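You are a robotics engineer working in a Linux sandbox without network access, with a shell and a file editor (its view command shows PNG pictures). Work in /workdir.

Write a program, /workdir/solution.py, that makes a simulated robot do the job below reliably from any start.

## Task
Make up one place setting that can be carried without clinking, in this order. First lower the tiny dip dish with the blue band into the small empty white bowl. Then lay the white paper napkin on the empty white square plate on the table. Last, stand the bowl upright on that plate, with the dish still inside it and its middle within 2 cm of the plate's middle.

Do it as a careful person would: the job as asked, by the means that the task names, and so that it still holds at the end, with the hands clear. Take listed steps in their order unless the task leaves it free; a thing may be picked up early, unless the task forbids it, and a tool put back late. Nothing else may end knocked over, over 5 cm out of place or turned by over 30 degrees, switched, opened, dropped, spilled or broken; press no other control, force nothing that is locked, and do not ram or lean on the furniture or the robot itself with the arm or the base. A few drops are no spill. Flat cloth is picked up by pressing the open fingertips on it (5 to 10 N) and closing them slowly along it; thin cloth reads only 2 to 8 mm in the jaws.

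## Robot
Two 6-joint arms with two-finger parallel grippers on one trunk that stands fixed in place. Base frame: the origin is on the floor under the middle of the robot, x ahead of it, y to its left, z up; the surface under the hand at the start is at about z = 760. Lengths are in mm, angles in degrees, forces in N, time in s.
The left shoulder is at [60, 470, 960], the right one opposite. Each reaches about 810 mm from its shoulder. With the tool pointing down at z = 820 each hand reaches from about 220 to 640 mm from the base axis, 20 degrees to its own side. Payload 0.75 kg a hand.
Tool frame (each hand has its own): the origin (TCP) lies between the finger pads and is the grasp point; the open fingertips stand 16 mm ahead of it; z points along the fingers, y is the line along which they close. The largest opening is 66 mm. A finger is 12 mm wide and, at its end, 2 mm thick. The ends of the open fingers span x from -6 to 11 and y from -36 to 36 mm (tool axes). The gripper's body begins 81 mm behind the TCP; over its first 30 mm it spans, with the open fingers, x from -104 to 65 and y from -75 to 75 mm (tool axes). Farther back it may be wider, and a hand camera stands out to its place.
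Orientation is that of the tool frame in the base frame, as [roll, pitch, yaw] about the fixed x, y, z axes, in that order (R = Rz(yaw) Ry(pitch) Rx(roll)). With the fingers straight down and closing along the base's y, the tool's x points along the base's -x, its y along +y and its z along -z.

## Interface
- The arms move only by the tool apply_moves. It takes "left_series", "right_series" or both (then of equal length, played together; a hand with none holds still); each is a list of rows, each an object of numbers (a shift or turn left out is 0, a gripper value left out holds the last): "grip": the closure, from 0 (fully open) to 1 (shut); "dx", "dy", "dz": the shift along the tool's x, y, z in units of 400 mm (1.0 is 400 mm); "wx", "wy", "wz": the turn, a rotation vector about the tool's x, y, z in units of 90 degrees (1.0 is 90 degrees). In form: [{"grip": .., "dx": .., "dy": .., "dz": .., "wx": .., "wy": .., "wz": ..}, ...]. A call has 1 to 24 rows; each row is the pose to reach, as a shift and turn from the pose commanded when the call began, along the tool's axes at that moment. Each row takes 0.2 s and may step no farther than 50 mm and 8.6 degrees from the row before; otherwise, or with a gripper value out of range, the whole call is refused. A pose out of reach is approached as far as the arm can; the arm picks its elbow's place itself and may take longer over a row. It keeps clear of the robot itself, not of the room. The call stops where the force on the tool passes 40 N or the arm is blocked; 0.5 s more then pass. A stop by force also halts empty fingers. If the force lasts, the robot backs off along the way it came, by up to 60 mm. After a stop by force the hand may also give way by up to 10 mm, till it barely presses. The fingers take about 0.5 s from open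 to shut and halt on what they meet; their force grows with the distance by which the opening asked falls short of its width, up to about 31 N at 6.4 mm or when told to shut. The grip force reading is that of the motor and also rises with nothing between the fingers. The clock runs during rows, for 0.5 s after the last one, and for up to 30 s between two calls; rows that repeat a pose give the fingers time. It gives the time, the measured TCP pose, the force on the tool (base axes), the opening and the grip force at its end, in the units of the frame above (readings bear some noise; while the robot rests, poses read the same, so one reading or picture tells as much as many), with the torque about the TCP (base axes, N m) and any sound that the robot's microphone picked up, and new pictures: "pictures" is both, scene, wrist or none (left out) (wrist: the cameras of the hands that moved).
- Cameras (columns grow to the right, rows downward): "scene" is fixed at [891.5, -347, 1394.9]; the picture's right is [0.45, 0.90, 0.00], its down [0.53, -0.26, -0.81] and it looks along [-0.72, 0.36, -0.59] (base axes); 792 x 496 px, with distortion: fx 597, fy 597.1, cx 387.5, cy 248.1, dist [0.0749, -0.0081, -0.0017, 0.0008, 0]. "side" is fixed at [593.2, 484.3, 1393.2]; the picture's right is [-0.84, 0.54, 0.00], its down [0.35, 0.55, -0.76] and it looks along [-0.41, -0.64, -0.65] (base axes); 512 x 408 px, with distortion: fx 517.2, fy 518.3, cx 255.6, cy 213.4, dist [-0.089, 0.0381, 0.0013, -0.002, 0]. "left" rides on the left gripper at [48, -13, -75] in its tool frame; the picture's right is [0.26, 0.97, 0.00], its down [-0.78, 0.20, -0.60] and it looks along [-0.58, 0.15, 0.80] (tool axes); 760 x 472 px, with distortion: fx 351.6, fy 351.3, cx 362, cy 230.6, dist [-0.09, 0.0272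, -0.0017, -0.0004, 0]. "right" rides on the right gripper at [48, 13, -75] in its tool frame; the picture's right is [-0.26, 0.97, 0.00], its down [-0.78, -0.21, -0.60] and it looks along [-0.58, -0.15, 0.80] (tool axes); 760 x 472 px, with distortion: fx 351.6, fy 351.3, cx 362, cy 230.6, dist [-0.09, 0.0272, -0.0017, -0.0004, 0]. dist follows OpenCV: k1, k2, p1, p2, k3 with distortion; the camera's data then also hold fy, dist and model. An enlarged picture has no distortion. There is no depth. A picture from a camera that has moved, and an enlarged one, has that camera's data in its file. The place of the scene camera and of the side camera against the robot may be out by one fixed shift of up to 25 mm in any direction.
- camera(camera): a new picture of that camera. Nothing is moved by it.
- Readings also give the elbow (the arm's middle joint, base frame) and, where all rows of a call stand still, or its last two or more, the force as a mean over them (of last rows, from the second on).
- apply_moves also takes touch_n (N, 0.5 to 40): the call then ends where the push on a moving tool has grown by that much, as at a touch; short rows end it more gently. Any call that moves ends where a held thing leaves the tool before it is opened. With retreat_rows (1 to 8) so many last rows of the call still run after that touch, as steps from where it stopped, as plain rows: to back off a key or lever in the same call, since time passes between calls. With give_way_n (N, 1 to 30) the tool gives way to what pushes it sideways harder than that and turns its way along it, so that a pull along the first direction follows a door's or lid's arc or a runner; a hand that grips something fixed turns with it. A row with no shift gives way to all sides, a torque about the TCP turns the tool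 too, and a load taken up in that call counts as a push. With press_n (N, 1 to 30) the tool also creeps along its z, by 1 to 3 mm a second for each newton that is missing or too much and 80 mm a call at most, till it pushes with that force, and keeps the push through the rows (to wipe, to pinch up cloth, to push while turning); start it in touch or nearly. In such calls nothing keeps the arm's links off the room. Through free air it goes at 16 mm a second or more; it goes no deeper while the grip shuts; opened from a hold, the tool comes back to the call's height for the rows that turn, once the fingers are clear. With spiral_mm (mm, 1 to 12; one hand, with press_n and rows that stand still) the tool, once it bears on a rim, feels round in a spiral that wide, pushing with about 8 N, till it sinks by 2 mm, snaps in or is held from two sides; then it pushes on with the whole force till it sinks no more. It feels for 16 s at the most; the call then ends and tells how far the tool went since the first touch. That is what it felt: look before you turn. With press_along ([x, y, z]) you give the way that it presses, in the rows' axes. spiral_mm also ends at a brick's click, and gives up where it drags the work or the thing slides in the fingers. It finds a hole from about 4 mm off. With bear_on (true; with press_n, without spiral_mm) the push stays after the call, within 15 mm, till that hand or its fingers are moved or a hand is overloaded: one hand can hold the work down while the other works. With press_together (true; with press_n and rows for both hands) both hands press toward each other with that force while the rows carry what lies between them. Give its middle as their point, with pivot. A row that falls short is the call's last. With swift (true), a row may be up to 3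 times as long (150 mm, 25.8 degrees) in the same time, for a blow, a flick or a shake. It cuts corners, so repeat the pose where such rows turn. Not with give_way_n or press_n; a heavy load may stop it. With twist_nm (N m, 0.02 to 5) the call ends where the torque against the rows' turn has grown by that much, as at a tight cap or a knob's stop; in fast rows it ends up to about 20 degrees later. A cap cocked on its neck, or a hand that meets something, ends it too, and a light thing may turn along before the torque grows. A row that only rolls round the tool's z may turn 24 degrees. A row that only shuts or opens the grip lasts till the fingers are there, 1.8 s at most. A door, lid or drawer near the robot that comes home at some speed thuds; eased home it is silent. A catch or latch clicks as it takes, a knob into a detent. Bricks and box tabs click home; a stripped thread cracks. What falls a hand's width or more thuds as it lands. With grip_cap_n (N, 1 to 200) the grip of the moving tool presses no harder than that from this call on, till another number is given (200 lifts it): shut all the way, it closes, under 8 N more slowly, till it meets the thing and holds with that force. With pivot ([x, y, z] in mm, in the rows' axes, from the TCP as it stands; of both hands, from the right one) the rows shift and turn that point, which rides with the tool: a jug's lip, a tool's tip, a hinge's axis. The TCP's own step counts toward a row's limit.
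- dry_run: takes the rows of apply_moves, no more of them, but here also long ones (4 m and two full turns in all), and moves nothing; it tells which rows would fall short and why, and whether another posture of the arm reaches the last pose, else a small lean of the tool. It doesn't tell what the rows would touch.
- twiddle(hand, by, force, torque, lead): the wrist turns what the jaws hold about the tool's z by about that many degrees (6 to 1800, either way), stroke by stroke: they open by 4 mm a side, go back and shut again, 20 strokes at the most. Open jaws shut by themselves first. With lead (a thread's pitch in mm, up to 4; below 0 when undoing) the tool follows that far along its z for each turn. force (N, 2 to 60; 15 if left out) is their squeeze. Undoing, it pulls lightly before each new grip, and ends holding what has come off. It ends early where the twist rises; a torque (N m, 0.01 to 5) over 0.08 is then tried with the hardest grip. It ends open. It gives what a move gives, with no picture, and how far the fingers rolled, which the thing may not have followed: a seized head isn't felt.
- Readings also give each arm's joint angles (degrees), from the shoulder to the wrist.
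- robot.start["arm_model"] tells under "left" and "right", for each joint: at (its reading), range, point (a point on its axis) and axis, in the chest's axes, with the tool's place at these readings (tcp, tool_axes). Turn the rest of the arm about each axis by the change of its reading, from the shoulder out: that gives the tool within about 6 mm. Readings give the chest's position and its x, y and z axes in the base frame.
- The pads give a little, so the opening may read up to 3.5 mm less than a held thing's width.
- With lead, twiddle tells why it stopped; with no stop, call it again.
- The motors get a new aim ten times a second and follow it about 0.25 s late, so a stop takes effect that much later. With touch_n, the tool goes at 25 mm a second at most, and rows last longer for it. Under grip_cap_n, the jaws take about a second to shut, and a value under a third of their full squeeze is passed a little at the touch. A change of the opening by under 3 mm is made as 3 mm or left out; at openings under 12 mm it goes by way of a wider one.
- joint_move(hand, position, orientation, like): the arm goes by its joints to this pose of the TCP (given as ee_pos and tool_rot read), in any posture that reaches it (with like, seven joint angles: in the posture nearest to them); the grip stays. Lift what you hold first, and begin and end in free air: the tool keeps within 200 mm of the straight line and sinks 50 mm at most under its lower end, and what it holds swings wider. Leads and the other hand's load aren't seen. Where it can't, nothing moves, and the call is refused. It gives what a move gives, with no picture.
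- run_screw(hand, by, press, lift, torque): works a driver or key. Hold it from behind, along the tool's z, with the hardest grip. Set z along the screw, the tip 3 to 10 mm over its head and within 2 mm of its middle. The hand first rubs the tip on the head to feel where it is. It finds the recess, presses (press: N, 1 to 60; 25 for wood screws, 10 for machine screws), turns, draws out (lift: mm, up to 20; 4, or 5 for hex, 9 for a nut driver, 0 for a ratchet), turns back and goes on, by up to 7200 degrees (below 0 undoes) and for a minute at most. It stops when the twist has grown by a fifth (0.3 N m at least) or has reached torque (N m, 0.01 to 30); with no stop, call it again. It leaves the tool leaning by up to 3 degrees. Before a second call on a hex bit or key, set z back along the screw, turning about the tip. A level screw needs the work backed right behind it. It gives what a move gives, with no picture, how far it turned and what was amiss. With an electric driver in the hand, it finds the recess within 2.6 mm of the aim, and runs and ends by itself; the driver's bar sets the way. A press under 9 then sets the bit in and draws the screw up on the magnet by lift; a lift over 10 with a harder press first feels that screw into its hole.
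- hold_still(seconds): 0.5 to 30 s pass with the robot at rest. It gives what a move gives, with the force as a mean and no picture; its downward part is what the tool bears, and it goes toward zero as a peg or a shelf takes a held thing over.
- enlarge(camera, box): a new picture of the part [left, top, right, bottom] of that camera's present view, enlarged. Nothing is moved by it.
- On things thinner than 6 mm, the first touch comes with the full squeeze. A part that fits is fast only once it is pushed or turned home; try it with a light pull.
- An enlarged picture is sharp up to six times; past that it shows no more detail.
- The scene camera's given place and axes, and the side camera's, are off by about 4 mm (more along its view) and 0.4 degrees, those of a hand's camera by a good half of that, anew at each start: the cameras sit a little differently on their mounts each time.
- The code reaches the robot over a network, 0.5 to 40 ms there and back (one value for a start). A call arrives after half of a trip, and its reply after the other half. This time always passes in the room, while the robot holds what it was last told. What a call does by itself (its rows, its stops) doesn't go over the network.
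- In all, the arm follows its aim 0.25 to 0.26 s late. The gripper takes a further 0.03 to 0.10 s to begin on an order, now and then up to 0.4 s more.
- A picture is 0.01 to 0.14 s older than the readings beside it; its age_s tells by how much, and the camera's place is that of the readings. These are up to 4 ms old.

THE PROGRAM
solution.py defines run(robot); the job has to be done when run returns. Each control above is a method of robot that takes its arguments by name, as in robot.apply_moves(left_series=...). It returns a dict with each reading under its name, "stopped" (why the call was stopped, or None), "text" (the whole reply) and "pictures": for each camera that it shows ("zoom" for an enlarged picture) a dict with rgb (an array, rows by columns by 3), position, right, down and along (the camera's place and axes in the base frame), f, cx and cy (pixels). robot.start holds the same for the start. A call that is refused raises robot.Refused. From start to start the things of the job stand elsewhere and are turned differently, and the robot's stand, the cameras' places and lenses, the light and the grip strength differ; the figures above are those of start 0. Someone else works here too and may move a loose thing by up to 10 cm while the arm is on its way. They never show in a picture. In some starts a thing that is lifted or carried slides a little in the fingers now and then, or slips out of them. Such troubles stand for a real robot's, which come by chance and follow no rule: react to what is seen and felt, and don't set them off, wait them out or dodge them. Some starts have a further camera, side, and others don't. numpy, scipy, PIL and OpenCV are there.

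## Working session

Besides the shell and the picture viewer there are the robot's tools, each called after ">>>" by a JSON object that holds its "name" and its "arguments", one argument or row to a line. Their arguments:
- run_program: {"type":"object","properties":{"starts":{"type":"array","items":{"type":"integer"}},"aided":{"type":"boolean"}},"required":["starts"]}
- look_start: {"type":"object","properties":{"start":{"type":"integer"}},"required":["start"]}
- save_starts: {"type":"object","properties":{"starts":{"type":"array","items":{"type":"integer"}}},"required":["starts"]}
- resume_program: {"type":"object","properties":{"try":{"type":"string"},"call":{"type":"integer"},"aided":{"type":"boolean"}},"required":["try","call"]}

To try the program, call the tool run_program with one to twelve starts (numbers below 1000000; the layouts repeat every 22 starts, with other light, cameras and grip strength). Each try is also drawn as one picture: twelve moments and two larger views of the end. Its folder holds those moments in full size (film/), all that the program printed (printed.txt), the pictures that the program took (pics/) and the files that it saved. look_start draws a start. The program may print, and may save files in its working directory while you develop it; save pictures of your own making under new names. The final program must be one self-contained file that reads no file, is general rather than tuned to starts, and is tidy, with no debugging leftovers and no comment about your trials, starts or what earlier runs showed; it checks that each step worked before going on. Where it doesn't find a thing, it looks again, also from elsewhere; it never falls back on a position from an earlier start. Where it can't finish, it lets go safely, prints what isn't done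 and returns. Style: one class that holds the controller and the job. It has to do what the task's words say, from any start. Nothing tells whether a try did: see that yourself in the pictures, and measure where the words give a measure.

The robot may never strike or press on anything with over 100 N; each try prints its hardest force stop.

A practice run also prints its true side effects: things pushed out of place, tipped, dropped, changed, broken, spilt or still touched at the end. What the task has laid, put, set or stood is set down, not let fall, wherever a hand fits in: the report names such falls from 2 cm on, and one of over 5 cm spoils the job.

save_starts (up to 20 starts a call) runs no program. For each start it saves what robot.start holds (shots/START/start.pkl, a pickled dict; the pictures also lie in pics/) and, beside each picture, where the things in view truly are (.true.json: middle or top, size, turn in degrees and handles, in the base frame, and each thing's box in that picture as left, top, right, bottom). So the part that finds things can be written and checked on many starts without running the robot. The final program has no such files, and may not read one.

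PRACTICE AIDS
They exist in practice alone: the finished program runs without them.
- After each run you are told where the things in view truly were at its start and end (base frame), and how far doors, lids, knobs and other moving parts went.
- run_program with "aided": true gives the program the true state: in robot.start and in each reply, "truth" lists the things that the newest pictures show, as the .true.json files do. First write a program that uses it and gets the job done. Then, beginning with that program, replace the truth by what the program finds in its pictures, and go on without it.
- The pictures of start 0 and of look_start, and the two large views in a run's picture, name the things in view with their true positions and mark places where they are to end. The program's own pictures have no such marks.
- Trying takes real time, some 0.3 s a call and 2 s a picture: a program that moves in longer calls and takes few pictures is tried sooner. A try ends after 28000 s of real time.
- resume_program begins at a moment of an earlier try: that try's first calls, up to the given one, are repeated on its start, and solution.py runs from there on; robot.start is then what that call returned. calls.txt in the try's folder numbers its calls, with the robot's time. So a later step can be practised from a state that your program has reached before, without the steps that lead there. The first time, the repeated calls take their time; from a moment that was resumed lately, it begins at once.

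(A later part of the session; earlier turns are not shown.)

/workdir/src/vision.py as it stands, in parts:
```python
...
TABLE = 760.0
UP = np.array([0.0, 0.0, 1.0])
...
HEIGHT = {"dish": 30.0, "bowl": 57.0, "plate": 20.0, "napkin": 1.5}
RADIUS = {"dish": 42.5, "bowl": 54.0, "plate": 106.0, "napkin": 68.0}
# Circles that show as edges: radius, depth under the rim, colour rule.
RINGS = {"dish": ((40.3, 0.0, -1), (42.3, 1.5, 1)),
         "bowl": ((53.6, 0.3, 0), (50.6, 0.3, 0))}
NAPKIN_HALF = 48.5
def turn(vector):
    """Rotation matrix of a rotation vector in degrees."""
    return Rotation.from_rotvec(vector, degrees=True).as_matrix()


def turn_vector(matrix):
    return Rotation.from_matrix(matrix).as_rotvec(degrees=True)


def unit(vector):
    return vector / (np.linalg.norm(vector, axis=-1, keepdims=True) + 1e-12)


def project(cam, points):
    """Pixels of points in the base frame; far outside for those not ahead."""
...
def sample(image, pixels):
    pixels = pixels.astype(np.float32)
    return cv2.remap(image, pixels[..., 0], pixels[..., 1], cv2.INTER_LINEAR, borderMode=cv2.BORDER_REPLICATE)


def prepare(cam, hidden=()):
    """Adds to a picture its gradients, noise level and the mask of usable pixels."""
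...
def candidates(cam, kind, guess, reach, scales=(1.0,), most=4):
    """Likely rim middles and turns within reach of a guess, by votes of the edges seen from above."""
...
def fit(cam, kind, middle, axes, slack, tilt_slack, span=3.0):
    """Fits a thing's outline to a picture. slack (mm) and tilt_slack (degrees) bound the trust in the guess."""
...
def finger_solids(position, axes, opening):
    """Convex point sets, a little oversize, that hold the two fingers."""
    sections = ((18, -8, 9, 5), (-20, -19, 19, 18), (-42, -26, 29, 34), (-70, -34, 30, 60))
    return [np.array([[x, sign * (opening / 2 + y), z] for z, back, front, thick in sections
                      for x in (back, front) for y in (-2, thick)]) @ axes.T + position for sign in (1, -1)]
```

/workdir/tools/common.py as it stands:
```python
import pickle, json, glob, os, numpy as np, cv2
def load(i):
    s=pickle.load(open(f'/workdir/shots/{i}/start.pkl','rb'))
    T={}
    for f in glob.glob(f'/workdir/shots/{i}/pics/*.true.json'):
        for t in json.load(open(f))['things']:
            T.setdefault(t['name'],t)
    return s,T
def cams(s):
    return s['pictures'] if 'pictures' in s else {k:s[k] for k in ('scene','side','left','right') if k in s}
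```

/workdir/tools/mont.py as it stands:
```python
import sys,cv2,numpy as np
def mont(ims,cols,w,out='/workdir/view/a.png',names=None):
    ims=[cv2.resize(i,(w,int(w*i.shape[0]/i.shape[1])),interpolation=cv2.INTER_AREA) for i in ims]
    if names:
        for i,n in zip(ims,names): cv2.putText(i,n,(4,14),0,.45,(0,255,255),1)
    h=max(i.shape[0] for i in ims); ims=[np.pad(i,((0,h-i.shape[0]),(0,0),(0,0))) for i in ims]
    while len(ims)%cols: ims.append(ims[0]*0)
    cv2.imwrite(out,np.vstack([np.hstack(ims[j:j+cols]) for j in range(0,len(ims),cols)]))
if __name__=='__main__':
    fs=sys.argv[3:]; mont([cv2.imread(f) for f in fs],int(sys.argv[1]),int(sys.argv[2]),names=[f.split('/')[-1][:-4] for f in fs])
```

View /workdir/view/a.png

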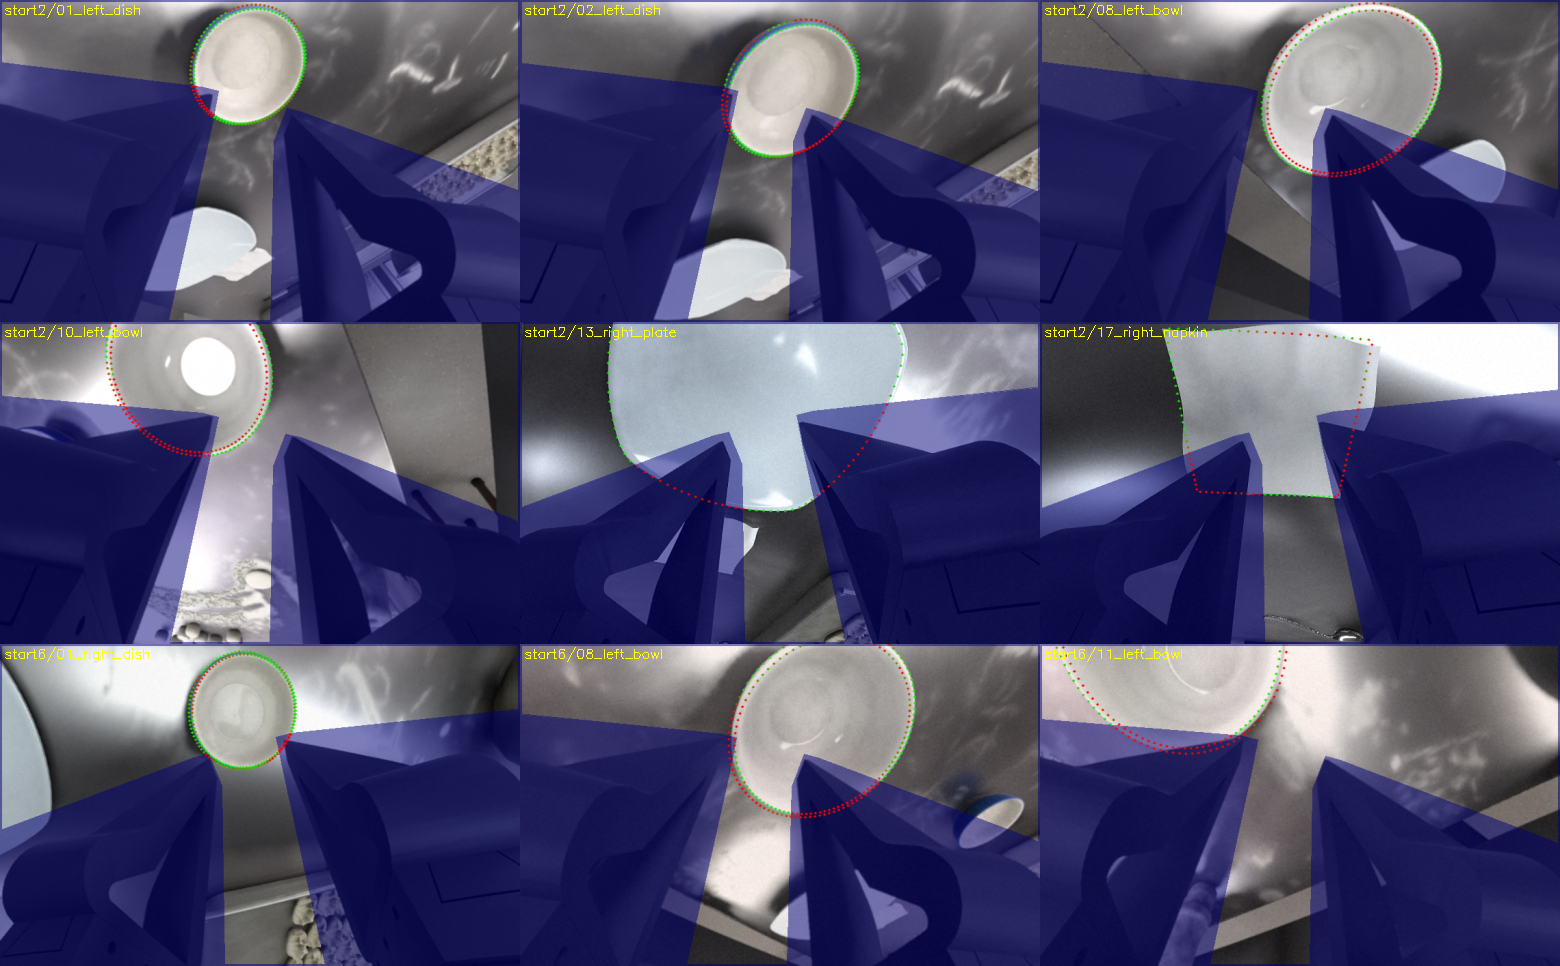

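```bash
cd /workdir; python3 - <<'E'
s=open('src/vision.py').read()
s=s.replace("((18, -8, 9, 5), (-20, -19, 19, 18), (-42, -26, 29, 34), (-70, -34, 30, 60))","((17.5, -8, 7.5, 4), (-20, -17, 15, 15), (-42, -24, 22, 30), (-70, -30, 26, 60))").replace("for y in (-2, thick)","for y in (-1.5, thick)")
open('src/vision.py','w').write(s)
E
cat > src/arm.py <<'E'


SHOULDER = {"left": np.array([60.0, 470.0, 960.0]), "right": np.array([60.0, -470.0, 960.0])}
# The way along the tool's y in which its camera sees best.
CAMERA_SIDE = {"left": 1.0, "right": -1.0}
FULL_OPENING = 66.0
FINGERTIP = 16.0
ROW_KEYS = ("dx", "dy", "dz", "wx", "wy", "wz")


def level(vector):
    return np.array([vector[0], vector[1], 0.0])


def swing(start, end):
    """The smallest rotation that takes one unit vector to another."""
    axis = np.cross(start, end)
    return turn(unit(axis) * np.degrees(np.arctan2(np.linalg.norm(axis), start @ end)))


def tool_axes(hand, heading, tilt):
    """Fingers down, closing along a heading and pointing that way by tilt."""
    z = heading * np.sin(np.radians(tilt)) - UP * np.cos(np.radians(tilt))
    y = CAMERA_SIDE[hand] * unit(heading - z * (heading @ z))
    return np.c_[np.cross(y, z), y, z]


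def unrolled(hand, position, z):
    """Tool axes with the fingers along z and the wrist's last joint in the middle of its range."""
    x = -unit(level(position - SHOULDER[hand]))
    return swing(-UP, z) @ np.c_[x, np.cross(-UP, x), -UP]


def path(hand, start, end, step):
    """Poses along a straight line; the wrist rolls the way that keeps it within its range."""
    rolls = [turn_vector(unrolled(hand, p, axes[:, 2]).T @ axes)[2] for p, axes in (start, end)]
    count = max(1, int(np.ceil(np.linalg.norm(end[0] - start[0]) / step)))
    while True:
        poses = [start]
        for share in np.arange(1, count + 1) / count:
            position = start[0] + (end[0] - start[0]) * share
            z = unit(start[1][:, 2] * (1 - share) + end[1][:, 2] * share)
            poses.append((position, unrolled(hand, position, z) @ turn(UP * (rolls[0] + (rolls[1] - rolls[0]) * share))))
        widest = max(np.linalg.norm(turn_vector(a[1].T @ b[1])) for a, b in zip(poses, poses[1:]))
        if widest <= min(8.0, 1.0 + step / 4):
            return poses[1:]
        count += 1 + count // 8


class PlaceSetting:
    def __init__(self, robot):
        self.robot = robot
        self.readings = robot.start
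        self.command = {hand: self.read_pose(hand) for hand in SHOULDER}
        self.skew = {hand: np.eye(3) for hand in SHOULDER}

    def read_pose(self, hand):
        axes = Rotation.from_euler("xyz", self.readings[hand + "_tool_rot"], degrees=True).as_matrix()
        return np.array(self.readings[hand + "_ee_pos"], float), axes

    def pose(self, hand):
        position, axes = self.read_pose(hand)
        return position, self.skew[hand] @ axes

    def opening(self, hand):
        return self.readings[hand + "_grip_width"]

    def play(self, hand, poses, openings=None, **options):
        """Plays commanded poses as rows, and returns why that was stopped, or None."""
        for first in range(0, len(poses), 24):
            origin, frame = self.command[hand]
            rows = []
            for index, (position, axes) in list(enumerate(poses))[first:first + 24]:
                values = np.r_[frame.T @ (position - origin) / 400, turn_vector(frame.T @ axes) / 90]
                rows.append(dict(zip(ROW_KEYS, map(float, values))))
                if openings is not None:
                    rows[-1]["grip"] = float(np.clip(1 - openings[index] / FULL_OPENING, 0, 1))
            self.readings = self.robot.apply_moves(**{hand + "_series": rows}, **options)
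            reached = self.read_pose(hand)
            astray = (np.linalg.norm(reached[0] - position) > 30
                      or np.linalg.norm(turn_vector(reached[1].T @ axes)) > 10)
            if self.readings["stopped"] or astray:
                self.command[hand] = reached
                return self.readings["stopped"] or "fell short"
            self.command[hand] = position, axes
        return None

    def move(self, hand, position, axes=None, opening=None, step=35.0, keep_lag=False, **options):
        """Moves in a straight line. With keep_lag the command stays as far ahead of the tool as it is."""
        start = self.command[hand]
        lag = start[0] - self.read_pose(hand)[0] if keep_lag else 0
        end = position + lag, start[1] if axes is None else self.skew[hand].T @ axes
        poses = path(hand, start, end, step)
        return self.play(hand, poses, None if opening is None else [opening] * len(poses), **options)

    def settle(self, hand, position, axes=None, within=1.5, step=10.0):
        """Moves till the readings agree with the position, which joint friction keeps them from at first."""
        for _ in range(4):
            stopped = self.move(hand, position, axes, step=step, keep_lag=True)
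            if stopped or np.linalg.norm(self.pose(hand)[0] - position) < within:
                return stopped
        return None

    def grip(self, hand, *openings, **options):
        return self.play(hand, [self.command[hand]] * len(openings), openings, **options)

    def picture(self, name):
        cam = self.robot.camera(camera=name)["pictures"][name]
        if name not in SHOULDER:
            return prepare(cam)
        position, axes = self.read_pose(name)
        cam = dict(cam, position=position + self.skew[name] @ (cam["position"] - position),
                   **{key: self.skew[name] @ cam[key] for key in ("right", "down", "along")})
        return prepare(cam, finger_solids(*self.pose(name), self.opening(name)))

    def sight(self, hand, kind, guess, reach, trust=4.0):
        cam = self.picture(hand)
        fits = [fit(cam, kind, middle, axes, 20, trust)
                for middle, axes in candidates(cam, kind, guess, reach, (0.88, 0.92, 0.96, 1, 1.04, 1.08, 1.12))]
        thing = max(fits, key=lambda f: f["score"])
        self.note(hand, cam, thing)
        fix = swing(thing["axes"][:, 2], UP)
        position = self.pose(hand)[0]
        self.skew[hand] = fix @ self.skew[hand]
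        return position + fix @ (thing["middle"] - position)
E
cat > src/dev.py <<'E'


import pickle, os
np.set_printoptions(precision=1,suppress=True,linewidth=220)
NM={'dish':'dip dish','bowl':'small bowl','plate':'plate at the table edge','napkin':'paper napkin'}
LOG=open('log.txt','w')
def log(*a): print(*a,file=LOG,flush=True)
class Spy:
    def __init__(s,robot):
        s.r=robot; s.start=robot.start; s.Refused=robot.Refused; s.truth={}; s.upd(robot.start); s.n=0
    def upd(s,rep):
        for t in rep.get('truth') or []: s.truth[t['name']]=t
    def __getattr__(s,name):
        def call(**kw):
            rep=getattr(s.r,name)(**kw); s.upd(rep); s.n+=1
            if rep.get('stopped'): log('   STOP',s.n,rep['stopped'][:150])
            return rep
        return call
    def tr(s,k):
        t=s.truth.get(NM[k])
        if not t: return ''
        if k=='napkin': return f"napkin {t['centre']} top {t.get('top_z')} open {t.get('lies_open')} {np.array(t.get('own_corners')).astype(int).tolist()}"
        return f"{k} {np.array(t['centre']).astype(int)} tilt {t.get('tilt')} yaw {t.get('yaw')} z {t.get('foot_top_z')}"
class Dev(PlaceSetting):
    k=0
    def note(s,hand,cam,*things,tag=''):
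        s.k+=1; name='%02d_%s_%s'%(s.k,hand,tag or things[0]['kind'])
        im=cam['rgb'][:,:,::-1].copy()
        for f in things:
            for p,h in zip(f['pixels'],f['hits']): cv2.circle(im,(int(p[0]*8),int(p[1]*8)),9,(0,int(255*h),int(255*(1-h))),-1,cv2.LINE_AA,3)
            log('  ',name,f['kind'],'score %.2f shown %.2f'%(f['score'],f['shown']),f['middle'],'tilt',turn_vector(swing(UP,f['axes'][:,2]))[:2],'spread',f['spread'][:5])
        cv2.imwrite(name+'.jpg',im)
        keep={k:v for k,v in cam.items() if k not in('smooth','gx','gy','edges','free')}
        pickle.dump(dict(cam=keep,free=np.packbits(cam['free']),truth=dict(s.robot.truth),things=things,pose=s.pose(hand) if hand in SHOULDER else None,opening=s.opening(hand) if hand in SHOULDER else None,skew=s.skew.get(hand)),open(name+'.pkl','wb'))
    def say(s,hand,msg,*kinds):
        p=s.pose(hand)[0]
        log(f"[{s.robot.n}] {msg}: at",p,'lag',s.command[hand][0]-p,'F',np.array(s.readings[hand+'_wrist_force']),'w',s.opening(hand),'gf',s.readings[hand+'_gripper_force'],'|',' | '.join(s.robot.tr(k) for k in kinds))
    def zoom(s,camera,point,half,tag):
        cam=s.robot.start['pictures'][camera]; u,v=project(cam,np.array(point,float))[0]; w=half*cam['f']/np.linalg.norm(cam['position']-point); H,W=cam['rgb'].shape[:2]
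        pic=s.robot.enlarge(camera=camera,box=[int(max(0,u-w)),int(max(0,v-w*.65)),int(min(W-1,u+w)),int(min(H-1,v+w*.65))])['pictures']['zoom']
        s.k+=1; cv2.imwrite('%02d_zoom_%s.jpg'%(s.k,tag),pic['rgb'][:,:,::-1])
E
cat > /tmp/body.py <<'E'
def grab(s,h,kind,tilt,depth,opening=30):
    T=s.robot.truth[NM[kind]]; c=np.r_[T['centre'][:2],TABLE+HEIGHT[kind]]
    u=unit(level(c-SHOULDER[h])); A=tool_axes(h,u,tilt); r=RADIUS[kind]-2
    s.move(h,c-u*r+UP*80,A,opening=opening)
    c=s.sight(h,kind,c,60)
    s.move(h,c-u*r-A[:,2]*45,A); c=s.sight(h,kind,c,20,2)
    s.settle(h,c-u*r-A[:,2]*26,A,within=2.5)
    s.settle(h,c-u*r-A[:,2]*(16-depth),A); s.say(h,'at grasp',kind); log('   wanted',c-u*r-A[:,2]*(16-depth))
    s.grip(h,20,12,6,0,0,0); s.say(h,'shut',kind)
    return c,u,A
def inhand(s,h,kind,guess,normal):
    cam=s.picture(h); fs=[fit(cam,kind,guess+d,swing(UP,unit(normal+n)),8,10,span=5) for d,n in((0,0),(-UP*8,s.u*.2),(-UP*15,s.u*.4))]
    f=max(fs,key=lambda f:f['score']); s.note(h,cam,f,tag='held'); p,A=s.pose(h); log('   in tool',A.T@(f['middle']-p),'normal',100*A.T@f['axes'][:,2]); return f
def run(robot):
    s=Dev(Spy(robot)); h='left'
    s.move('right',np.array([280,-450,1020.]))
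    for kind,tilt,depth in(('dish',18,8),('dish',18,12),('dish',18,17),('dish',5,12),('bowl',8,12),('bowl',8,17),('bowl',8,24)):
        log('=====',kind,tilt,depth)
        c,u,A=grab(s,h,kind,tilt,depth); s.u=u; p=s.pose(h)[0]
        s.move(h,p+UP*40,step=8); s.say(h,'lifted',kind)
        f=inhand(s,h,kind,c+s.pose(h)[0]-p,UP)
        s.grip(h,0,0,0,0,0,0,0,0,0,0); s.say(h,'waited',kind)
        if depth==12: s.zoom('side',s.pose(h)[0]+u*30,100,kind)
        s.move(h,p-UP*15,step=3,touch_n=4); s.say(h,'touch',kind)
        s.grip(h,8,12,20); s.say(h,'open',kind)
        s.move(h,s.pose(h)[0]-A[:,2]*60,step=15); s.say(h,'away',kind)
E
cat src/vision.py src/arm.py src/dev.py /tmp/body.py > solution.py
```

```text
(no output)
```

>>> {"name": "run_program", "arguments": {
  "starts": [2],
  "aided": true
}}

```text
start 2: the program ran to its end; ended at 125 s after 106 calls; force stops 0; side effects: none; picture: runs/007_start2/film.png
truly, at the start (base frame, mm): dip dish middle [556.0, 144.0, 775.0], turned -7.0 degrees; small bowl middle [355.0, 161.0, 788.0], turned 150.0 degrees; paper napkin middle [440.0, -240.0, 761.0], its own corners [[379.0, -205.0, 760.0], [399.0, -297.0, 760.0], [495.0, -279.0, 760.0], [477.0, -186.0, 761.0]], 100% lying open; plate at the table edge middle [398.0, -68.0, 770.0], turned -171.0 degrees; wrapper roller handle middle [308.0, 370.0, 817.0], turned to -0.0 degrees (shut 0.0, open 30.0); dough disc middle [462.0, 428.0, 765.0]; wrapper roller middle [291.0, 494.0, 780.0], turned to 0.0 degrees (shut 0.0, open 360.0); dough disc middle [397.0, 505.0, 765.0]
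truly, at the end (base frame, mm): dip dish middle [537.0, 155.0, 775.0], turned 3.0 degrees; small bowl middle [346.0, 175.0, 788.0], turned 155.0 degrees; paper napkin middle [440.0, -240.0, 761.0], its own corners [[379.0, -205.0, 760.0], [399.0, -297.0, 760.0], [495.0, -279.0, 760.0], [477.0, -186.0, 761.0]], 100% lying open; plate at the table edge middle [398.0, -68.0, 770.0], turned -171.0 degrees; wrapper roller handle middle [308.0, 370.0, 817.0], turned to -0.0 degrees (shut 0.0, open 30.0); dough disc middle [462.0, 428.0, 765.0]; wrapper roller middle [291.0, 494.0, 780.0], turned to 0.0 degrees (shut 0.0, open 360.0); dough disc middle [397.0, 505.0, 765.0]; chopsticks middle [510.0, -560.0, 764.0], turned -2.0 degrees; teaspoon middle [550.0, -480.0, 767.0], turned -10.0 degrees; wrapper roller swivel middle [276.0, 629.0, 781.0], turned to 0.0 degrees (shut 0.0, open 360.0)
truly, parts that move: wrapper roller handle turns from 0 (shut) to 30 (open) degrees: -0 at the start, -0 to -0 on the way, -0 at the end; wrapper roller turns from 0 (shut) to 360 (open) degrees: 0 at the start, 0 to 0 on the way, 0 at the end; wrapper roller swivel turns from 0 (shut) to 360 (open) degrees: 0 at the start, 0 to 0 on the way, 0 at the end
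```

```bash
cd /workdir/runs/007_start2; grep -v -E "_left_(dish|bowl)" log.txt | sed -e 's/spread.*//' -e 's/  */ /g' | cut -c1-200
```

```text
===== dish 18 8
[8] at grasp: at [516.9 167.4 799.7] lag [ 1.1 -2.1 -3.5] F [-12.9 10.6 5.5] w 30.0 gf 0.1 | dish [556 144 775] tilt 0 yaw -7.0 z [760.0, 790.0]
 wanted [517.4 167.6 799.6]
[9] shut: at [518.3 165.8 799.4] lag [-0.3 -0.5 -3.2] F [-8. 5.5 3.2] w 2.9 gf 32.8 | dish [559 148 777] tilt 5 yaw -1.0 z [758.0, 796.0]
[10] lifted: at [512.1 169.9 816.4] lag [ 6.2 -4.1 23. ] F [ -1.2 0.7 -10.6] w 2.9 gf 33.0 | dish [552 152 792] tilt 3 yaw -1.0 z [775.0, 810.0]
 03_left_held dish score 0.65 shown 0.57 [552.9 149.9 806.2] tilt [-4.6 -0.6] 
 in tool [ 5.6 40.7 21.8] normal [ 6.4 21.3 -97.5]
[12] waited: at [512.8 169.4 818.2] lag [ 5.5 -3.6 21.2] F [ 0.8 -1. -10.4] w 2.9 gf 32.6 | dish [552 151 794] tilt 3 yaw -1.0 z [776.0, 812.0]
 STOP 13 stopped in row 5 (left hand): the force on the tool changed by as much as was asked; the commanded pose now lies on the row's line, as far along as th
[13] touch: at [515.6 168.1 819.5] lag [0. 0. 0.] F [ 1.1 -0.8 -1.7] w 2.9 gf 33.1 | dish [555 150 796] tilt 4 yaw -1.0 z [778.0, 813.0]
[14] open: at [514.6 168.8 818.7] lag [ 1. -0.7 0.8] F [ 2.8 -0.8 0.6] w 19.8 gf 0.1 | dish [555 142 775] tilt 0 yaw -1.0 z [760.0, 790.0]
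[15] away: at [499.2 178.5 863.5] lag [-0.1 0.5 12.3] F [ 15.9 -11. -6.3] w 19.8 gf 0.1 | dish [555 142 775] tilt 0 yaw -1.0 z [760.0, 790.0]
===== dish 18 12
[22] at grasp: at [516.9 166.6 796.5] lag [ 1.9 -2.3 -5.9] F [-13.5 9. 5. ] w 29.6 gf 0.0 | dish [555 142 775] tilt 0 yaw -1.0 z [760.0, 790.0]
 wanted [517.6 165.8 796.1]
[23] shut: at [518.2 164.4 795.7] lag [ 0.6 -0.1 -5.1] F [-15.8 10.2 1.9] w 2.0 gf 33.0 | dish [556 145 777] tilt 5 yaw 5.0 z [757.0, 796.0]
[24] lifted: at [512.2 168.4 815.3] lag [ 6. -4. 20.4] F [-1.8 0.6 -9.5] w 2.0 gf 32.7 | dish [549 149 795] tilt 3 yaw 4.0 z [778.0, 812.0]
 06_left_held dish score 0.67 shown 0.53 [550.4 145.8 808. ] tilt [-3.9 -1.3] 
 in tool [ 2.1 40.8 18.8] normal [ 4.3 21.2 -97.6]
[26] waited: at [512.6 168. 817.3] lag [ 5.6 -3.6 18.4] F [ 2.8 -2.9 -9.6] w 2.0 gf 33.2 | dish [550 148 797] tilt 3 yaw 4.0 z [780.0, 814.0]
 STOP 28 stopped in row 3 (left hand): the force on the tool changed by as much as was asked; the commanded pose now lies on the row's line, as far along as th
[28] touch: at [513.5 167.6 818. ] lag [0. 0. 0.] F [ 1.4 -0.7 -0.9] w 2.0 gf 32.9 | dish [551 148 798] tilt 3 yaw 4.0 z [780.0, 815.0]
[29] open: at [512.5 168.1 817.6] lag [ 1. -0.5 0.4] F [-5.7 4.5 -1.6] w 19.8 gf 0.1 | dish [552 140 775] tilt 0 yaw -3.0 z [760.0, 790.0]
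[30] away: at [497. 178.1 862.2] lag [ 0. 0.2 12.5] F [ 16.9 -10.6 -4.9] w 19.8 gf 0.0 | dish [552 140 775] tilt 0 yaw -3.0 z [760.0, 790.0]
===== dish 18 17
[39] at grasp: at [516.8 161.6 791.1] lag [-1.8 2.2 -6.6] F [ 5.4 -3.7 4.1] w 29.8 gf 0.0 | dish [552 140 775] tilt 0 yaw -3.0 z [760.0, 790.0]
 wanted [515.9 162.6 791.2]
[40] shut: at [515.7 162.5 788.6] lag [-0.7 1.3 -4.1] F [ 3.6 -3.1 3. ] w 7.5 gf 6.5 | dish [553 144 777] tilt 6 yaw 4.0 z [757.0, 798.0]
 STOP 41 stopped in row 6 (left hand): the held thing left the tool; the commanded pose is now the measured one
[41] lifted: at [508.9 166.6 803.3] lag [0. 0. 0.] F [ 4.5 -3. 1. ] w 2.0 gf 32.7 | dish [547 148 783] tilt 1 yaw 4.0 z [766.0, 799.0]
 10_left_held dish score 0.64 shown 0.54 [546.5 145.5 797.2] tilt [-1.3 -1.8] 
 in tool [ 3.6 39.7 17.5] normal [ 0.2 23.5 -97.2]
[43] waited: at [508.6 166.7 802.9] lag [ 0.3 -0.1 0.4] F [ 4. -2.4 0.6] w 2.0 gf 33.0 | dish [546 148 783] tilt 2 yaw 4.0 z [766.0, 799.0]
 STOP 44 stopped in row 3 (left hand): the force on the tool changed by as much as was asked; the commanded pose now lies on the row's line, as far along as th
[44] touch: at [509. 166.4 803. ] lag [0. 0. 0.] F [ 3.6 -2.7 -0.2] w 2.0 gf 33.1 | dish [547 148 783] tilt 2 yaw 4.0 z [766.0, 800.0]
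[45] open: at [508.8 166.3 802.9] lag [0.2 0.1 0.1] F [ 3.6 -2.7 0.2] w 20.0 gf 0.1 | dish [548 147 775] tilt 0 yaw 4.0 z [760.0, 790.0]
[46] away: at [493.8 176.5 847.5] lag [-0.4 0.1 12.5] F [ 15.8 -10.8 -6.3] w 20.0 gf 0.1 | dish [548 147 775] tilt 0 yaw 4.0 z [760.0, 790.0]
===== dish 5 12
[55] at grasp: at [509.6 169.5 792.8] lag [ 1. 0.4 -2.4] F [-15.9 9.7 1.5] w 30.0 gf 0.1 | dish [548 147 775] tilt 0 yaw 4.0 z [760.0, 790.0]
 wanted [510.6 169.5 793.6]
[56] shut: at [511.1 167.9 795.5] lag [-0.5 2. -5.1] F [-13.1 8. 4.2] w 2.7 gf 33.0 | dish [545 149 775] tilt 1 yaw 4.0 z [759.0, 792.0]
[57] lifted: at [505.4 172. 814.1] lag [ 5.7 -4.1 21.4] F [ -1.1 0.9 -10.8] w 2.0 gf 33.4 | dish [537 154 789] tilt 9 yaw 5.0 z [764.0, 813.0]
 13_left_held dish score 0.65 shown 0.51 [537.5 152.1 802.8] tilt [6.6 5.4] 
 in tool [ 1.2 37.2 13.1] normal [ -4.3 18.9 -98.1]
[59] waited: at [506. 171.7 815.9] lag [ 5.1 -3.8 19.6] F [ 1.4 -1.5 -9.5] w 2.0 gf 33.1 | dish [538 154 790] tilt 10 yaw 5.0 z [766.0, 815.0]
 STOP 61 stopped in row 2 (left hand): the force on the tool changed by as much as was asked; the commanded pose now lies on the row's line, as far along as th
[61] touch: at [506.3 171.9 816.2] lag [0. 0. 0.] F [ 2.3 -0.6 -0.2] w 2.0 gf 32.7 | dish [538 154 791] tilt 9 yaw 5.0 z [766.0, 815.0]
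[62] open: at [506.3 171.8 816.1] lag [0. 0.1 0.1] F [ 1.7 -0.4 1. ] w 19.9 gf 0.1 | dish [537 155 775] tilt 0 yaw 3.0 z [760.0, 790.0]
[63] away: at [498.1 177.7 857.2] lag [ 3.8 -3. 18.7] F [-0.8 1.6 -9.1] w 19.9 gf 0.0 | dish [537 155 775] tilt 0 yaw 3.0 z [760.0, 790.0]
===== bowl 8 12
[69] at grasp: at [317.7 197.2 821.1] lag [-3.8 2.6 -8.6] F [ 3. -1.4 6.4] w 29.9 gf 0.1 | bowl [355 161 788] tilt 0 yaw 150.0 z [760.0, 817.0]
 wanted [317.9 198.5 821.4]
[70] shut: at [317.9 197. 820. ] lag [-4. 2.8 -7.5] F [0.5 1. 5.6] w 3.5 gf 32.9 | bowl [354 162 788] tilt 0 yaw 150.0 z [760.0, 817.0]
[71] lifted: at [314.6 200.8 849.3] lag [ 3.3 -3.8 10.7] F [ 0.1 1. -12.6] w 3.2 gf 32.4 | bowl [347 167 813] tilt 6 yaw 149.0 z [777.0, 848.0]
 17_left_held bowl score 0.66 shown 0.52 [350.1 162.4 840.2] tilt [4.3 4.1] 
 in tool [-0.8 50.9 15. ] normal [ 0.1 21.5 -97.7]
[73] waited: at [315.1 200.1 850.5] lag [ 2.8 -3.1 9.5] F [ 1.2 -1.4 -12.1] w 3.2 gf 33.0 | bowl [348 166 814] tilt 6 yaw 149.0 z [778.0, 850.0]
 STOP 75 stopped in row 5 (left hand): the force on the tool changed by as much as was asked; the commanded pose now lies on the row's line, as far along as th
[75] touch: at [318.1 196.9 851.5] lag [0. 0. 0.] F [ 0.7 0.2 -0.6] w 3.2 gf 32.6 | bowl [351 163 815] tilt 5 yaw 149.0 z [781.0, 850.0]
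[76] open: at [318.8 196.1 851.4] lag [-0.7 0.8 0.1] F [ 1.2 -1.5 0.9] w 20.2 gf 0.1 | bowl [351 164 788] tilt 0 yaw 149.0 z [760.0, 817.0]
[77] away: at [311.6 204.9 899.6] lag [ 1.4 -2.8 11.2] F [ -0.1 0.2 -10.2] w 20.2 gf 0.0 | bowl [351 164 788] tilt 0 yaw 149.0 z [760.0, 817.0]
===== bowl 8 17
[83] at grasp: at [315.4 202.2 815.6] lag [-4.1 2. -6. ] F [ 2. -1.3 7.3] w 30.2 gf 0.0 | bowl [351 164 788] tilt 0 yaw 149.0 z [760.0, 817.0]
 wanted [314.4 202. 815.7]
[84] shut: at [314.7 201.3 814.1] lag [-3.4 2.9 -4.5] F [-3.6 4.6 4.5] w 4.0 gf 33.1 | bowl [349 167 788] tilt 0 yaw 151.0 z [760.0, 817.0]
[85] lifted: at [311.4 205.2 841.1] lag [ 3.3 -3.9 13. ] F [ -1.7 -0.1 -12. ] w 3.6 gf 32.8 | bowl [345 172 810] tilt 6 yaw 152.0 z [775.0, 845.0]
 21_left_held bowl score 0.74 shown 0.51 [346. 170.4 842. ] tilt [5.2 5.8] 
 in tool [ 1.1 48.8 4.7] normal [ 2. 24.7 -96.9]
[87] waited: at [312.3 204.8 841.8] lag [ 2.4 -3.5 12.3] F [ -0.1 -0.6 -12.2] w 3.6 gf 32.2 | bowl [346 172 811] tilt 6 yaw 152.0 z [776.0, 847.0]
 STOP 88 stopped in row 4 (left hand): the force on the tool changed by as much as was asked; the commanded pose now lies on the row's line, as far along as th
[88] touch: at [315.2 201.4 842.5] lag [0. 0. 0.] F [ 5.6 -4.7 0.9] w 3.6 gf 33.5 | bowl [349 168 813] tilt 5 yaw 152.0 z [779.0, 847.0]
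[89] open: at [315.3 201.4 842.4] lag [-0.1 0. 0.1] F [-2.4 2.6 -0.3] w 20.0 gf 0.0 | bowl [349 169 788] tilt 0 yaw 152.0 z [760.0, 817.0]
[90] away: at [306.8 209.8 892.1] lag [ 2.7 -2.3 9.7] F [ -1.3 -1.5 -10.5] w 20.0 gf 0.0 | bowl [349 169 788] tilt 0 yaw 152.0 z [760.0, 817.0]
===== bowl 8 24
[99] at grasp: at [311.7 206.1 806.8] lag [-2. 3.5 0.8] F [ 4.4 -4.8 -3.8] w 30.0 gf 0.1 | bowl [349 169 788] tilt 0 yaw 152.0 z [760.0, 817.0]
 wanted [312.6 205.8 809.3]
[100] shut: at [310. 207.4 806.4] lag [-0.3 2.2 1.2] F [ 2.6 -2.5 0.8] w 4.2 gf 33.0 | bowl [345 176 788] tilt 0 yaw 155.0 z [760.0, 817.0]
[101] lifted: at [306. 212.2 833.9] lag [ 4. -4.8 12.5] F [ -0.6 0.2 -14. ] w 3.8 gf 32.7 | bowl [340 181 812] tilt 6 yaw 155.0 z [777.0, 847.0]
 24_left_held bowl score 0.75 shown 0.49 [341.9 177.7 841.7] tilt [4.4 5.2] 
 in tool [ 2.1 50.3 -1.9] normal [ 0.9 23.3 -97.2]
[103] waited: at [306.7 211.5 834.9] lag [ 3.3 -4.1 11.5] F [ 0.5 -0.7 -12.4] w 3.8 gf 33.2 | bowl [341 181 813] tilt 6 yaw 155.0 z [778.0, 848.0]
 STOP 104 stopped in row 6 (left hand): the force on the tool changed by as much as was asked; the commanded pose now lies on the row's line, as far along as th
[104] touch: at [311.2 206.7 835.9] lag [0. 0. 0.] F [ 1.8 -2.4 -1.7] w 3.8 gf 32.8 | bowl [346 175 815] tilt 4 yaw 155.0 z [782.0, 848.0]
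[105] open: at [311. 206.9 835.8] lag [ 0.2 -0.2 0.1] F [ 3.1 -1.2 -0.6] w 19.8 gf 0.0 | bowl [346 175 788] tilt 0 yaw 155.0 z [760.0, 817.0]
[106] away: at [302.1 216.5 885.1] lag [ 3.1 -3.6 10.1] F [ -0.3 0.6 -10.4] w 19.8 gf 0.0 | bowl [346 175 788] tilt 0 yaw 155.0 z [760.0, 817.0]
```

```bash
cd /workdir/runs/007_start2; ls *.jpg | tr '\n' ' '; python3 ../../tools/mont.py 2 700 06_left_held.jpg 07_zoom_dish.jpg 21_left_held.jpg 18_zoom_bowl.jpg
```

```text
01_left_dish.jpg 02_left_dish.jpg 03_left_held.jpg 04_left_dish.jpg 05_left_dish.jpg 06_left_held.jpg 07_zoom_dish.jpg 08_left_dish.jpg 09_left_dish.jpg 10_left_held.jpg 11_left_dish.jpg 12_left_dish.jpg 13_left_held.jpg 14_zoom_dish.jpg 15_left_bowl.jpg 16_left_bowl.jpg 17_left_held.jpg 18_zoom_bowl.jpg 19_left_bowl.jpg 20_left_bowl.jpg 21_left_held.jpg 22_left_bowl.jpg 23_left_bowl.jpg 24_left_held.jpg 
```

View /workdir/view/a.png

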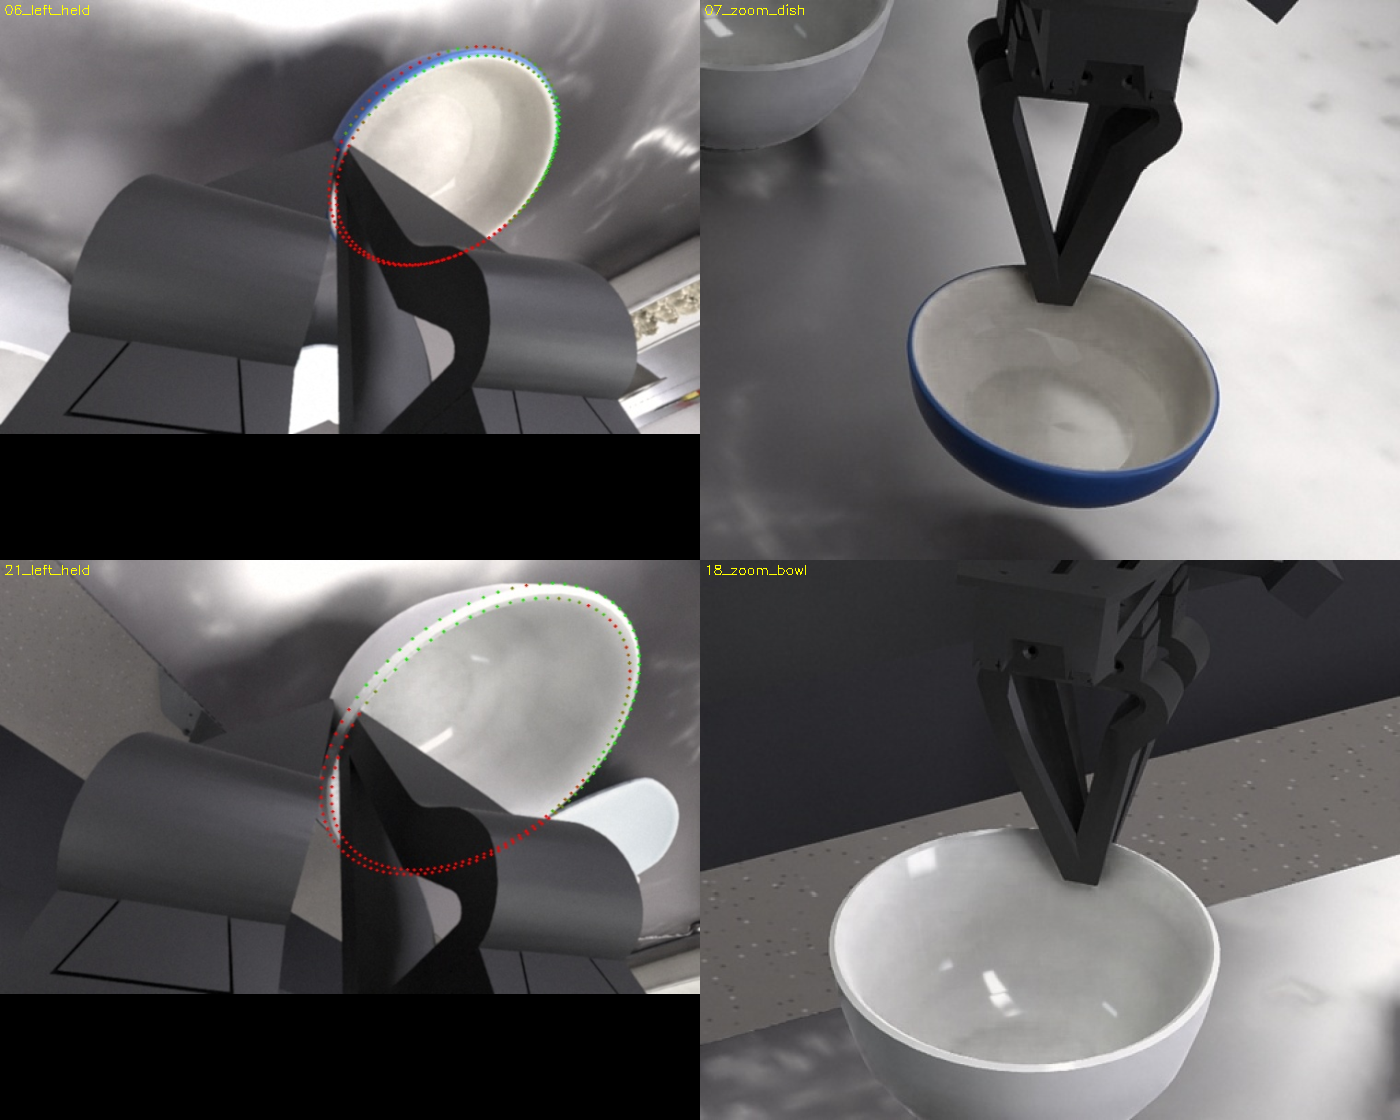

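```bash
cd /workdir/tools; cat > /tmp/rad.py <<'E'
import sys; sys.path.insert(0,'/workdir/tools')
from t_hand import *
for k,c in(('dish',[514,39,790.]),('bowl',[364,113,817.])):
    cam=prepare(pickle.load(open(f'/workdir/runs/003_start0/z_{k}.pkl','rb'))['pic']); c=np.array(c)
    f=max([fit(cam,k,m,A,20,.3) for m,A in candidates(cam,k,c,45,(.98,1,1.02))],key=lambda f:f['score'])
    print(k,f['score'],f['middle'],np.linalg.norm(f['middle']-cam['position'])/np.linalg.norm(c-cam['position']))
    w=unit((cam['position']-f['middle'])*[1,1,0]); t=np.cross(UP,w); rs=np.arange(-7,3.1,.5)+RADIUS[k]
    print('r    ',' '.join('%4.1f'%r for r in rs))
    for nm,d in(('sideA',t),('sideB',-t),('near',w),('far',-w)):
        col=sample(cam['rgb'].astype(np.float32),project(cam,f['middle']+np.outer(rs,d))[None])[0]
        print(nm.ljust(5),' '.join('%4d'%x for x in col[:,0]))
        if k=='dish': print('  b-r',' '.join('%4d'%x for x in col[:,2]-col[:,0]))
E
python3 /tmp/rad.py
```

```text
dish 0.7542681368294885 [527.5  26.  792.5] 0.982472603974694
r     35.5 36.0 36.5 37.0 37.5 38.0 38.5 39.0 39.5 40.0 40.5 41.0 41.5 42.0 42.5 43.0 43.5 44.0 44.5 45.0 45.5
sideA   93   92   95   94   94   97  100   99  108  120  117   89   48   91  162  163  164  165  165  162  165
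  b-r   -5   -5   -5   -4   -5   -6   -5   -3   -2    0   11   42   66   40    8    7    7    8    6    7    7
sideB  132  133  135  136  138  142  147  149  152  123   68   34   50   74   73   75   72   74   74   75   74
  b-r   -7   -6   -5   -5   -6   -6   -6   -5   -1   13   40   51   24    4    3    3    3    4    4    3    4
near   124  124  125  126  122  121  120  120  120  121  130   94   58   37   31   23   14   15   15   14   14
  b-r    0   -1   -1   -1    0   -1   -1    0    0    0    7   32   54   62   59   48   35   28   25   23   22
far    109  110  111  111  118  123  129  133  138  135  110   92  148  141  141  141  141  142  143  142  143
  b-r   -4   -5   -4   -3   -4   -5   -4   -3   -1    7   19   22   10    7    7    7    7    7    6    7    8
bowl 0.6940054083437536 [377.7 100.7 816.3] 0.9848792021756865
r     47.0 47.5 48.0 48.5 49.0 49.5 50.0 50.5 51.0 51.5 52.0 52.5 53.0 53.5 54.0 54.5 55.0 55.5 56.0 56.5 57.0
sideA   94   94   94   95   96   99  103  106  107  111  119  156  155  169  209  208  207  206  210  212  212
sideB  142  141  144  145  147  150  152  154  155  155  156  110  107  107   84   81   81   78   80   80   79
near   113  114  114  115  114  114  113  119  139  134  134  134  135  137  103   80   82   83   83   83   83
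far    117  119  118  118  118  116  116  119  121  122  122  127  124  127  126  125  124  124  124  122  119
```

```bash
cd /workdir; sed -i 's/((40.3, 0.0, -1), (42.3, 1.5, 1))/((40.6, 0.0, -1), (42.4, 1.2, 1))/; s/((53.6, 0.3, 0), (50.6, 0.3, 0))/((53.9, 0.2, 0), (50.9, 0.2, 0))/' src/vision.py
python3 - <<'E'
s=open('/tmp/body.py').read()
s=s[:s.index('def run(robot)')].replace("s.grip(h,20,12,6,0,0,0)","s.grip(h,20,12,6,0,0,0,0,0)")
open('/tmp/base.py','w').write(s)
open('/tmp/body.py','w').write(s+'''
def solid(f):
    a=np.linspace(0,2*np.pi,24,endpoint=False); o=np.c_[np.cos(a),np.sin(a),0*a]
    return np.vstack([o*r-UP*d for r,d in((44,-1),(41,12),(32,26),(25,31))])@f['axes'].T+f['middle']
def run(robot):
    s=Dev(Spy(robot)); h='left'
    s.move('right',np.array([280,-450,1020.]))
    c,u,A=grab(s,h,'dish',14,12); s.u=u; p=s.pose(h)[0]
    s.move(h,p+UP*50,step=10)
    f=inhand(s,h,'dish',c+s.pose(h)[0]-p,UP); p,A=s.pose(h); rel=A.T@(f['middle']-p); relA=A.T@f['axes']
    b=np.r_[s.robot.truth['small bowl']['centre'][:2],817.]; u=unit(level(b-SHOULDER[h])); A=tool_axes(h,u,TILT)
    s.move(h,p+UP*75,step=15)
    for up in (80,55):
        s.settle(h,b+UP*up-A@rel,A,step=20,within=3); p,B=s.pose(h)
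        cam=s.picture(h); d=fit(cam,'dish',p+B@rel,B@relA,3,3)
        cam=prepare(cam,finger_solids(p,B,s.opening(h))+[solid(d)])
        g=max([fit(cam,'bowl',m,X,[20,20,4],1.5) for m,X in candidates(cam,'bowl',b,30,(.96,1,1.04))],key=lambda f:f['score'])
        s.note(h,cam,d,g); b=g['middle']; s.say(h,'hover','dish','bowl')
    q=b+u*2+UP*30-A@rel
    s.settle(h,q,A,step=6); s.say(h,'above','dish','bowl')
    for k in range(16):
        s.move(h,s.command[h][0]-UP*4,step=2); s.say(h,'down','dish','bowl')
        if s.readings[h+'_wrist_force'][2]>11: break
    s.zoom('scene',b,90,'in')
    s.grip(h,8,8,8); s.say(h,'open','dish','bowl')
    s.move(h,s.pose(h)[0]-A[:,2]*20,step=5); s.say(h,'up','dish','bowl')
    s.move(h,s.pose(h)[0]-A[:,2]*60,step=15); s.say(h,'away','dish','bowl')
    s.zoom('scene',b,90,'in'); s.move(h,np.array([280,450,1020.]))
    h='right'
    for w,lay in((60,5),(40,3),(25,0)):
        log('== napkin',w,lay)
        s.robot.camera(camera='scene'); c=np.array(s.robot.truth['paper napkin']['centre']); u=unit(level(c-SHOULDER[h])); A=tool_axes(h,u,0)
        if w==60:
            pl=np.r_[s.robot.truth[NM['plate']]['centre'][:2],780.]
            s.move(h,pl-A@[-40,0,170],A,opening=66); s.sight(h,'plate',pl,40)
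        s.move(h,c+UP*70,A,opening=w); s.settle(h,c+UP*35,A,within=2.5); s.say(h,'above','napkin')
        s.move(h,s.command[h][0]-UP*50,step=4,touch_n=3); s.say(h,'touch','napkin')
        s.grip(h,*[w]*5,*np.linspace(w,0,15),0,0,0,0,press_n=6); s.say(h,'pinched','napkin')
        s.grip(h,0,0); s.command[h]=s.read_pose(h); p=s.pose(h)[0]
        s.move(h,p+UP*75,step=8); s.say(h,'lifted','napkin'); s.zoom('scene',s.pose(h)[0]-UP*30,100,'napkin')
        s.move(h,p+UP*25,step=8); s.say(h,'low','napkin')
        s.move(h,s.command[h][0]-UP*50,step=4,touch_n=3); s.say(h,'touch','napkin')
        if lay: s.grip(h,0,0,0,*np.linspace(0,w,15),w,w,press_n=lay)
        else: s.grip(h,*np.linspace(0,w,10),w,w)
        s.say(h,'opened','napkin'); s.command[h]=s.read_pose(h)
        s.move(h,p+UP*110,step=10); s.zoom('scene',c,100,'napkin'); s.say(h,'away','napkin')
TILT=4
''')
E
cat src/vision.py src/arm.py src/dev.py /tmp/body.py > solution.py
```

```text
(no output)
```

>>> {"name": "run_program", "arguments": {
  "starts": [2],
  "aided": true
}}

```text
start 2: the program ran to its end; ended at 136 s after 78 calls; force stops 0; side effects: none; picture: runs/008_start2/film.png
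truly, at the start (base frame, mm): dip dish middle [556.0, 144.0, 775.0], turned -7.0 degrees; small bowl middle [355.0, 161.0, 788.0], turned 150.0 degrees; paper napkin middle [440.0, -240.0, 761.0], its own corners [[379.0, -205.0, 760.0], [399.0, -297.0, 760.0], [495.0, -279.0, 760.0], [477.0, -186.0, 761.0]], 100% lying open; plate at the table edge middle [398.0, -68.0, 770.0], turned -171.0 degrees; wrapper roller handle middle [308.0, 370.0, 817.0], turned to -0.0 degrees (shut 0.0, open 30.0); dough disc middle [462.0, 428.0, 765.0]; wrapper roller middle [291.0, 494.0, 780.0], turned to 0.0 degrees (shut 0.0, open 360.0); dough disc middle [397.0, 505.0, 765.0]
truly, at the end (base frame, mm): dip dish middle [349.0, 170.0, 789.0], turned -12.0 degrees; small bowl middle [352.0, 167.0, 788.0], turned 147.0 degrees; paper napkin middle [429.0, -249.0, 769.0], its own corners [[390.0, -229.0, 798.0], [397.0, -286.0, 765.0], [474.0, -287.0, 773.0], [450.0, -207.0, 763.0]], 55% lying open; plate at the table edge middle [398.0, -68.0, 770.0], turned -171.0 degrees; wrapper roller handle middle [308.0, 370.0, 817.0], turned to -0.0 degrees (shut 0.0, open 30.0); wrapper roller middle [291.0, 494.0, 780.0], turned to 0.0 degrees (shut 0.0, open 360.0); dough disc middle [397.0, 505.0, 765.0]; teaspoon middle [550.0, -480.0, 767.0], turned -10.0 degrees; wrapper roller swivel middle [276.0, 629.0, 781.0], turned to 0.0 degrees (shut 0.0, open 360.0); dough disc middle [462.0, 428.0, 765.0]; chopsticks middle [510.0, -560.0, 764.0], turned -2.0 degrees
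truly, parts that move: wrapper roller handle turns from 0 (shut) to 30 (open) degrees: -0 at the start, -0 to -0 on the way, -0 at the end; wrapper roller turns from 0 (shut) to 360 (open) degrees: 0 at the start, 0 to 0 on the way, 0 at the end; wrapper roller swivel turns from 0 (shut) to 360 (open) degrees: 0 at the start, 0 to 0 on the way, 0 at the end
```

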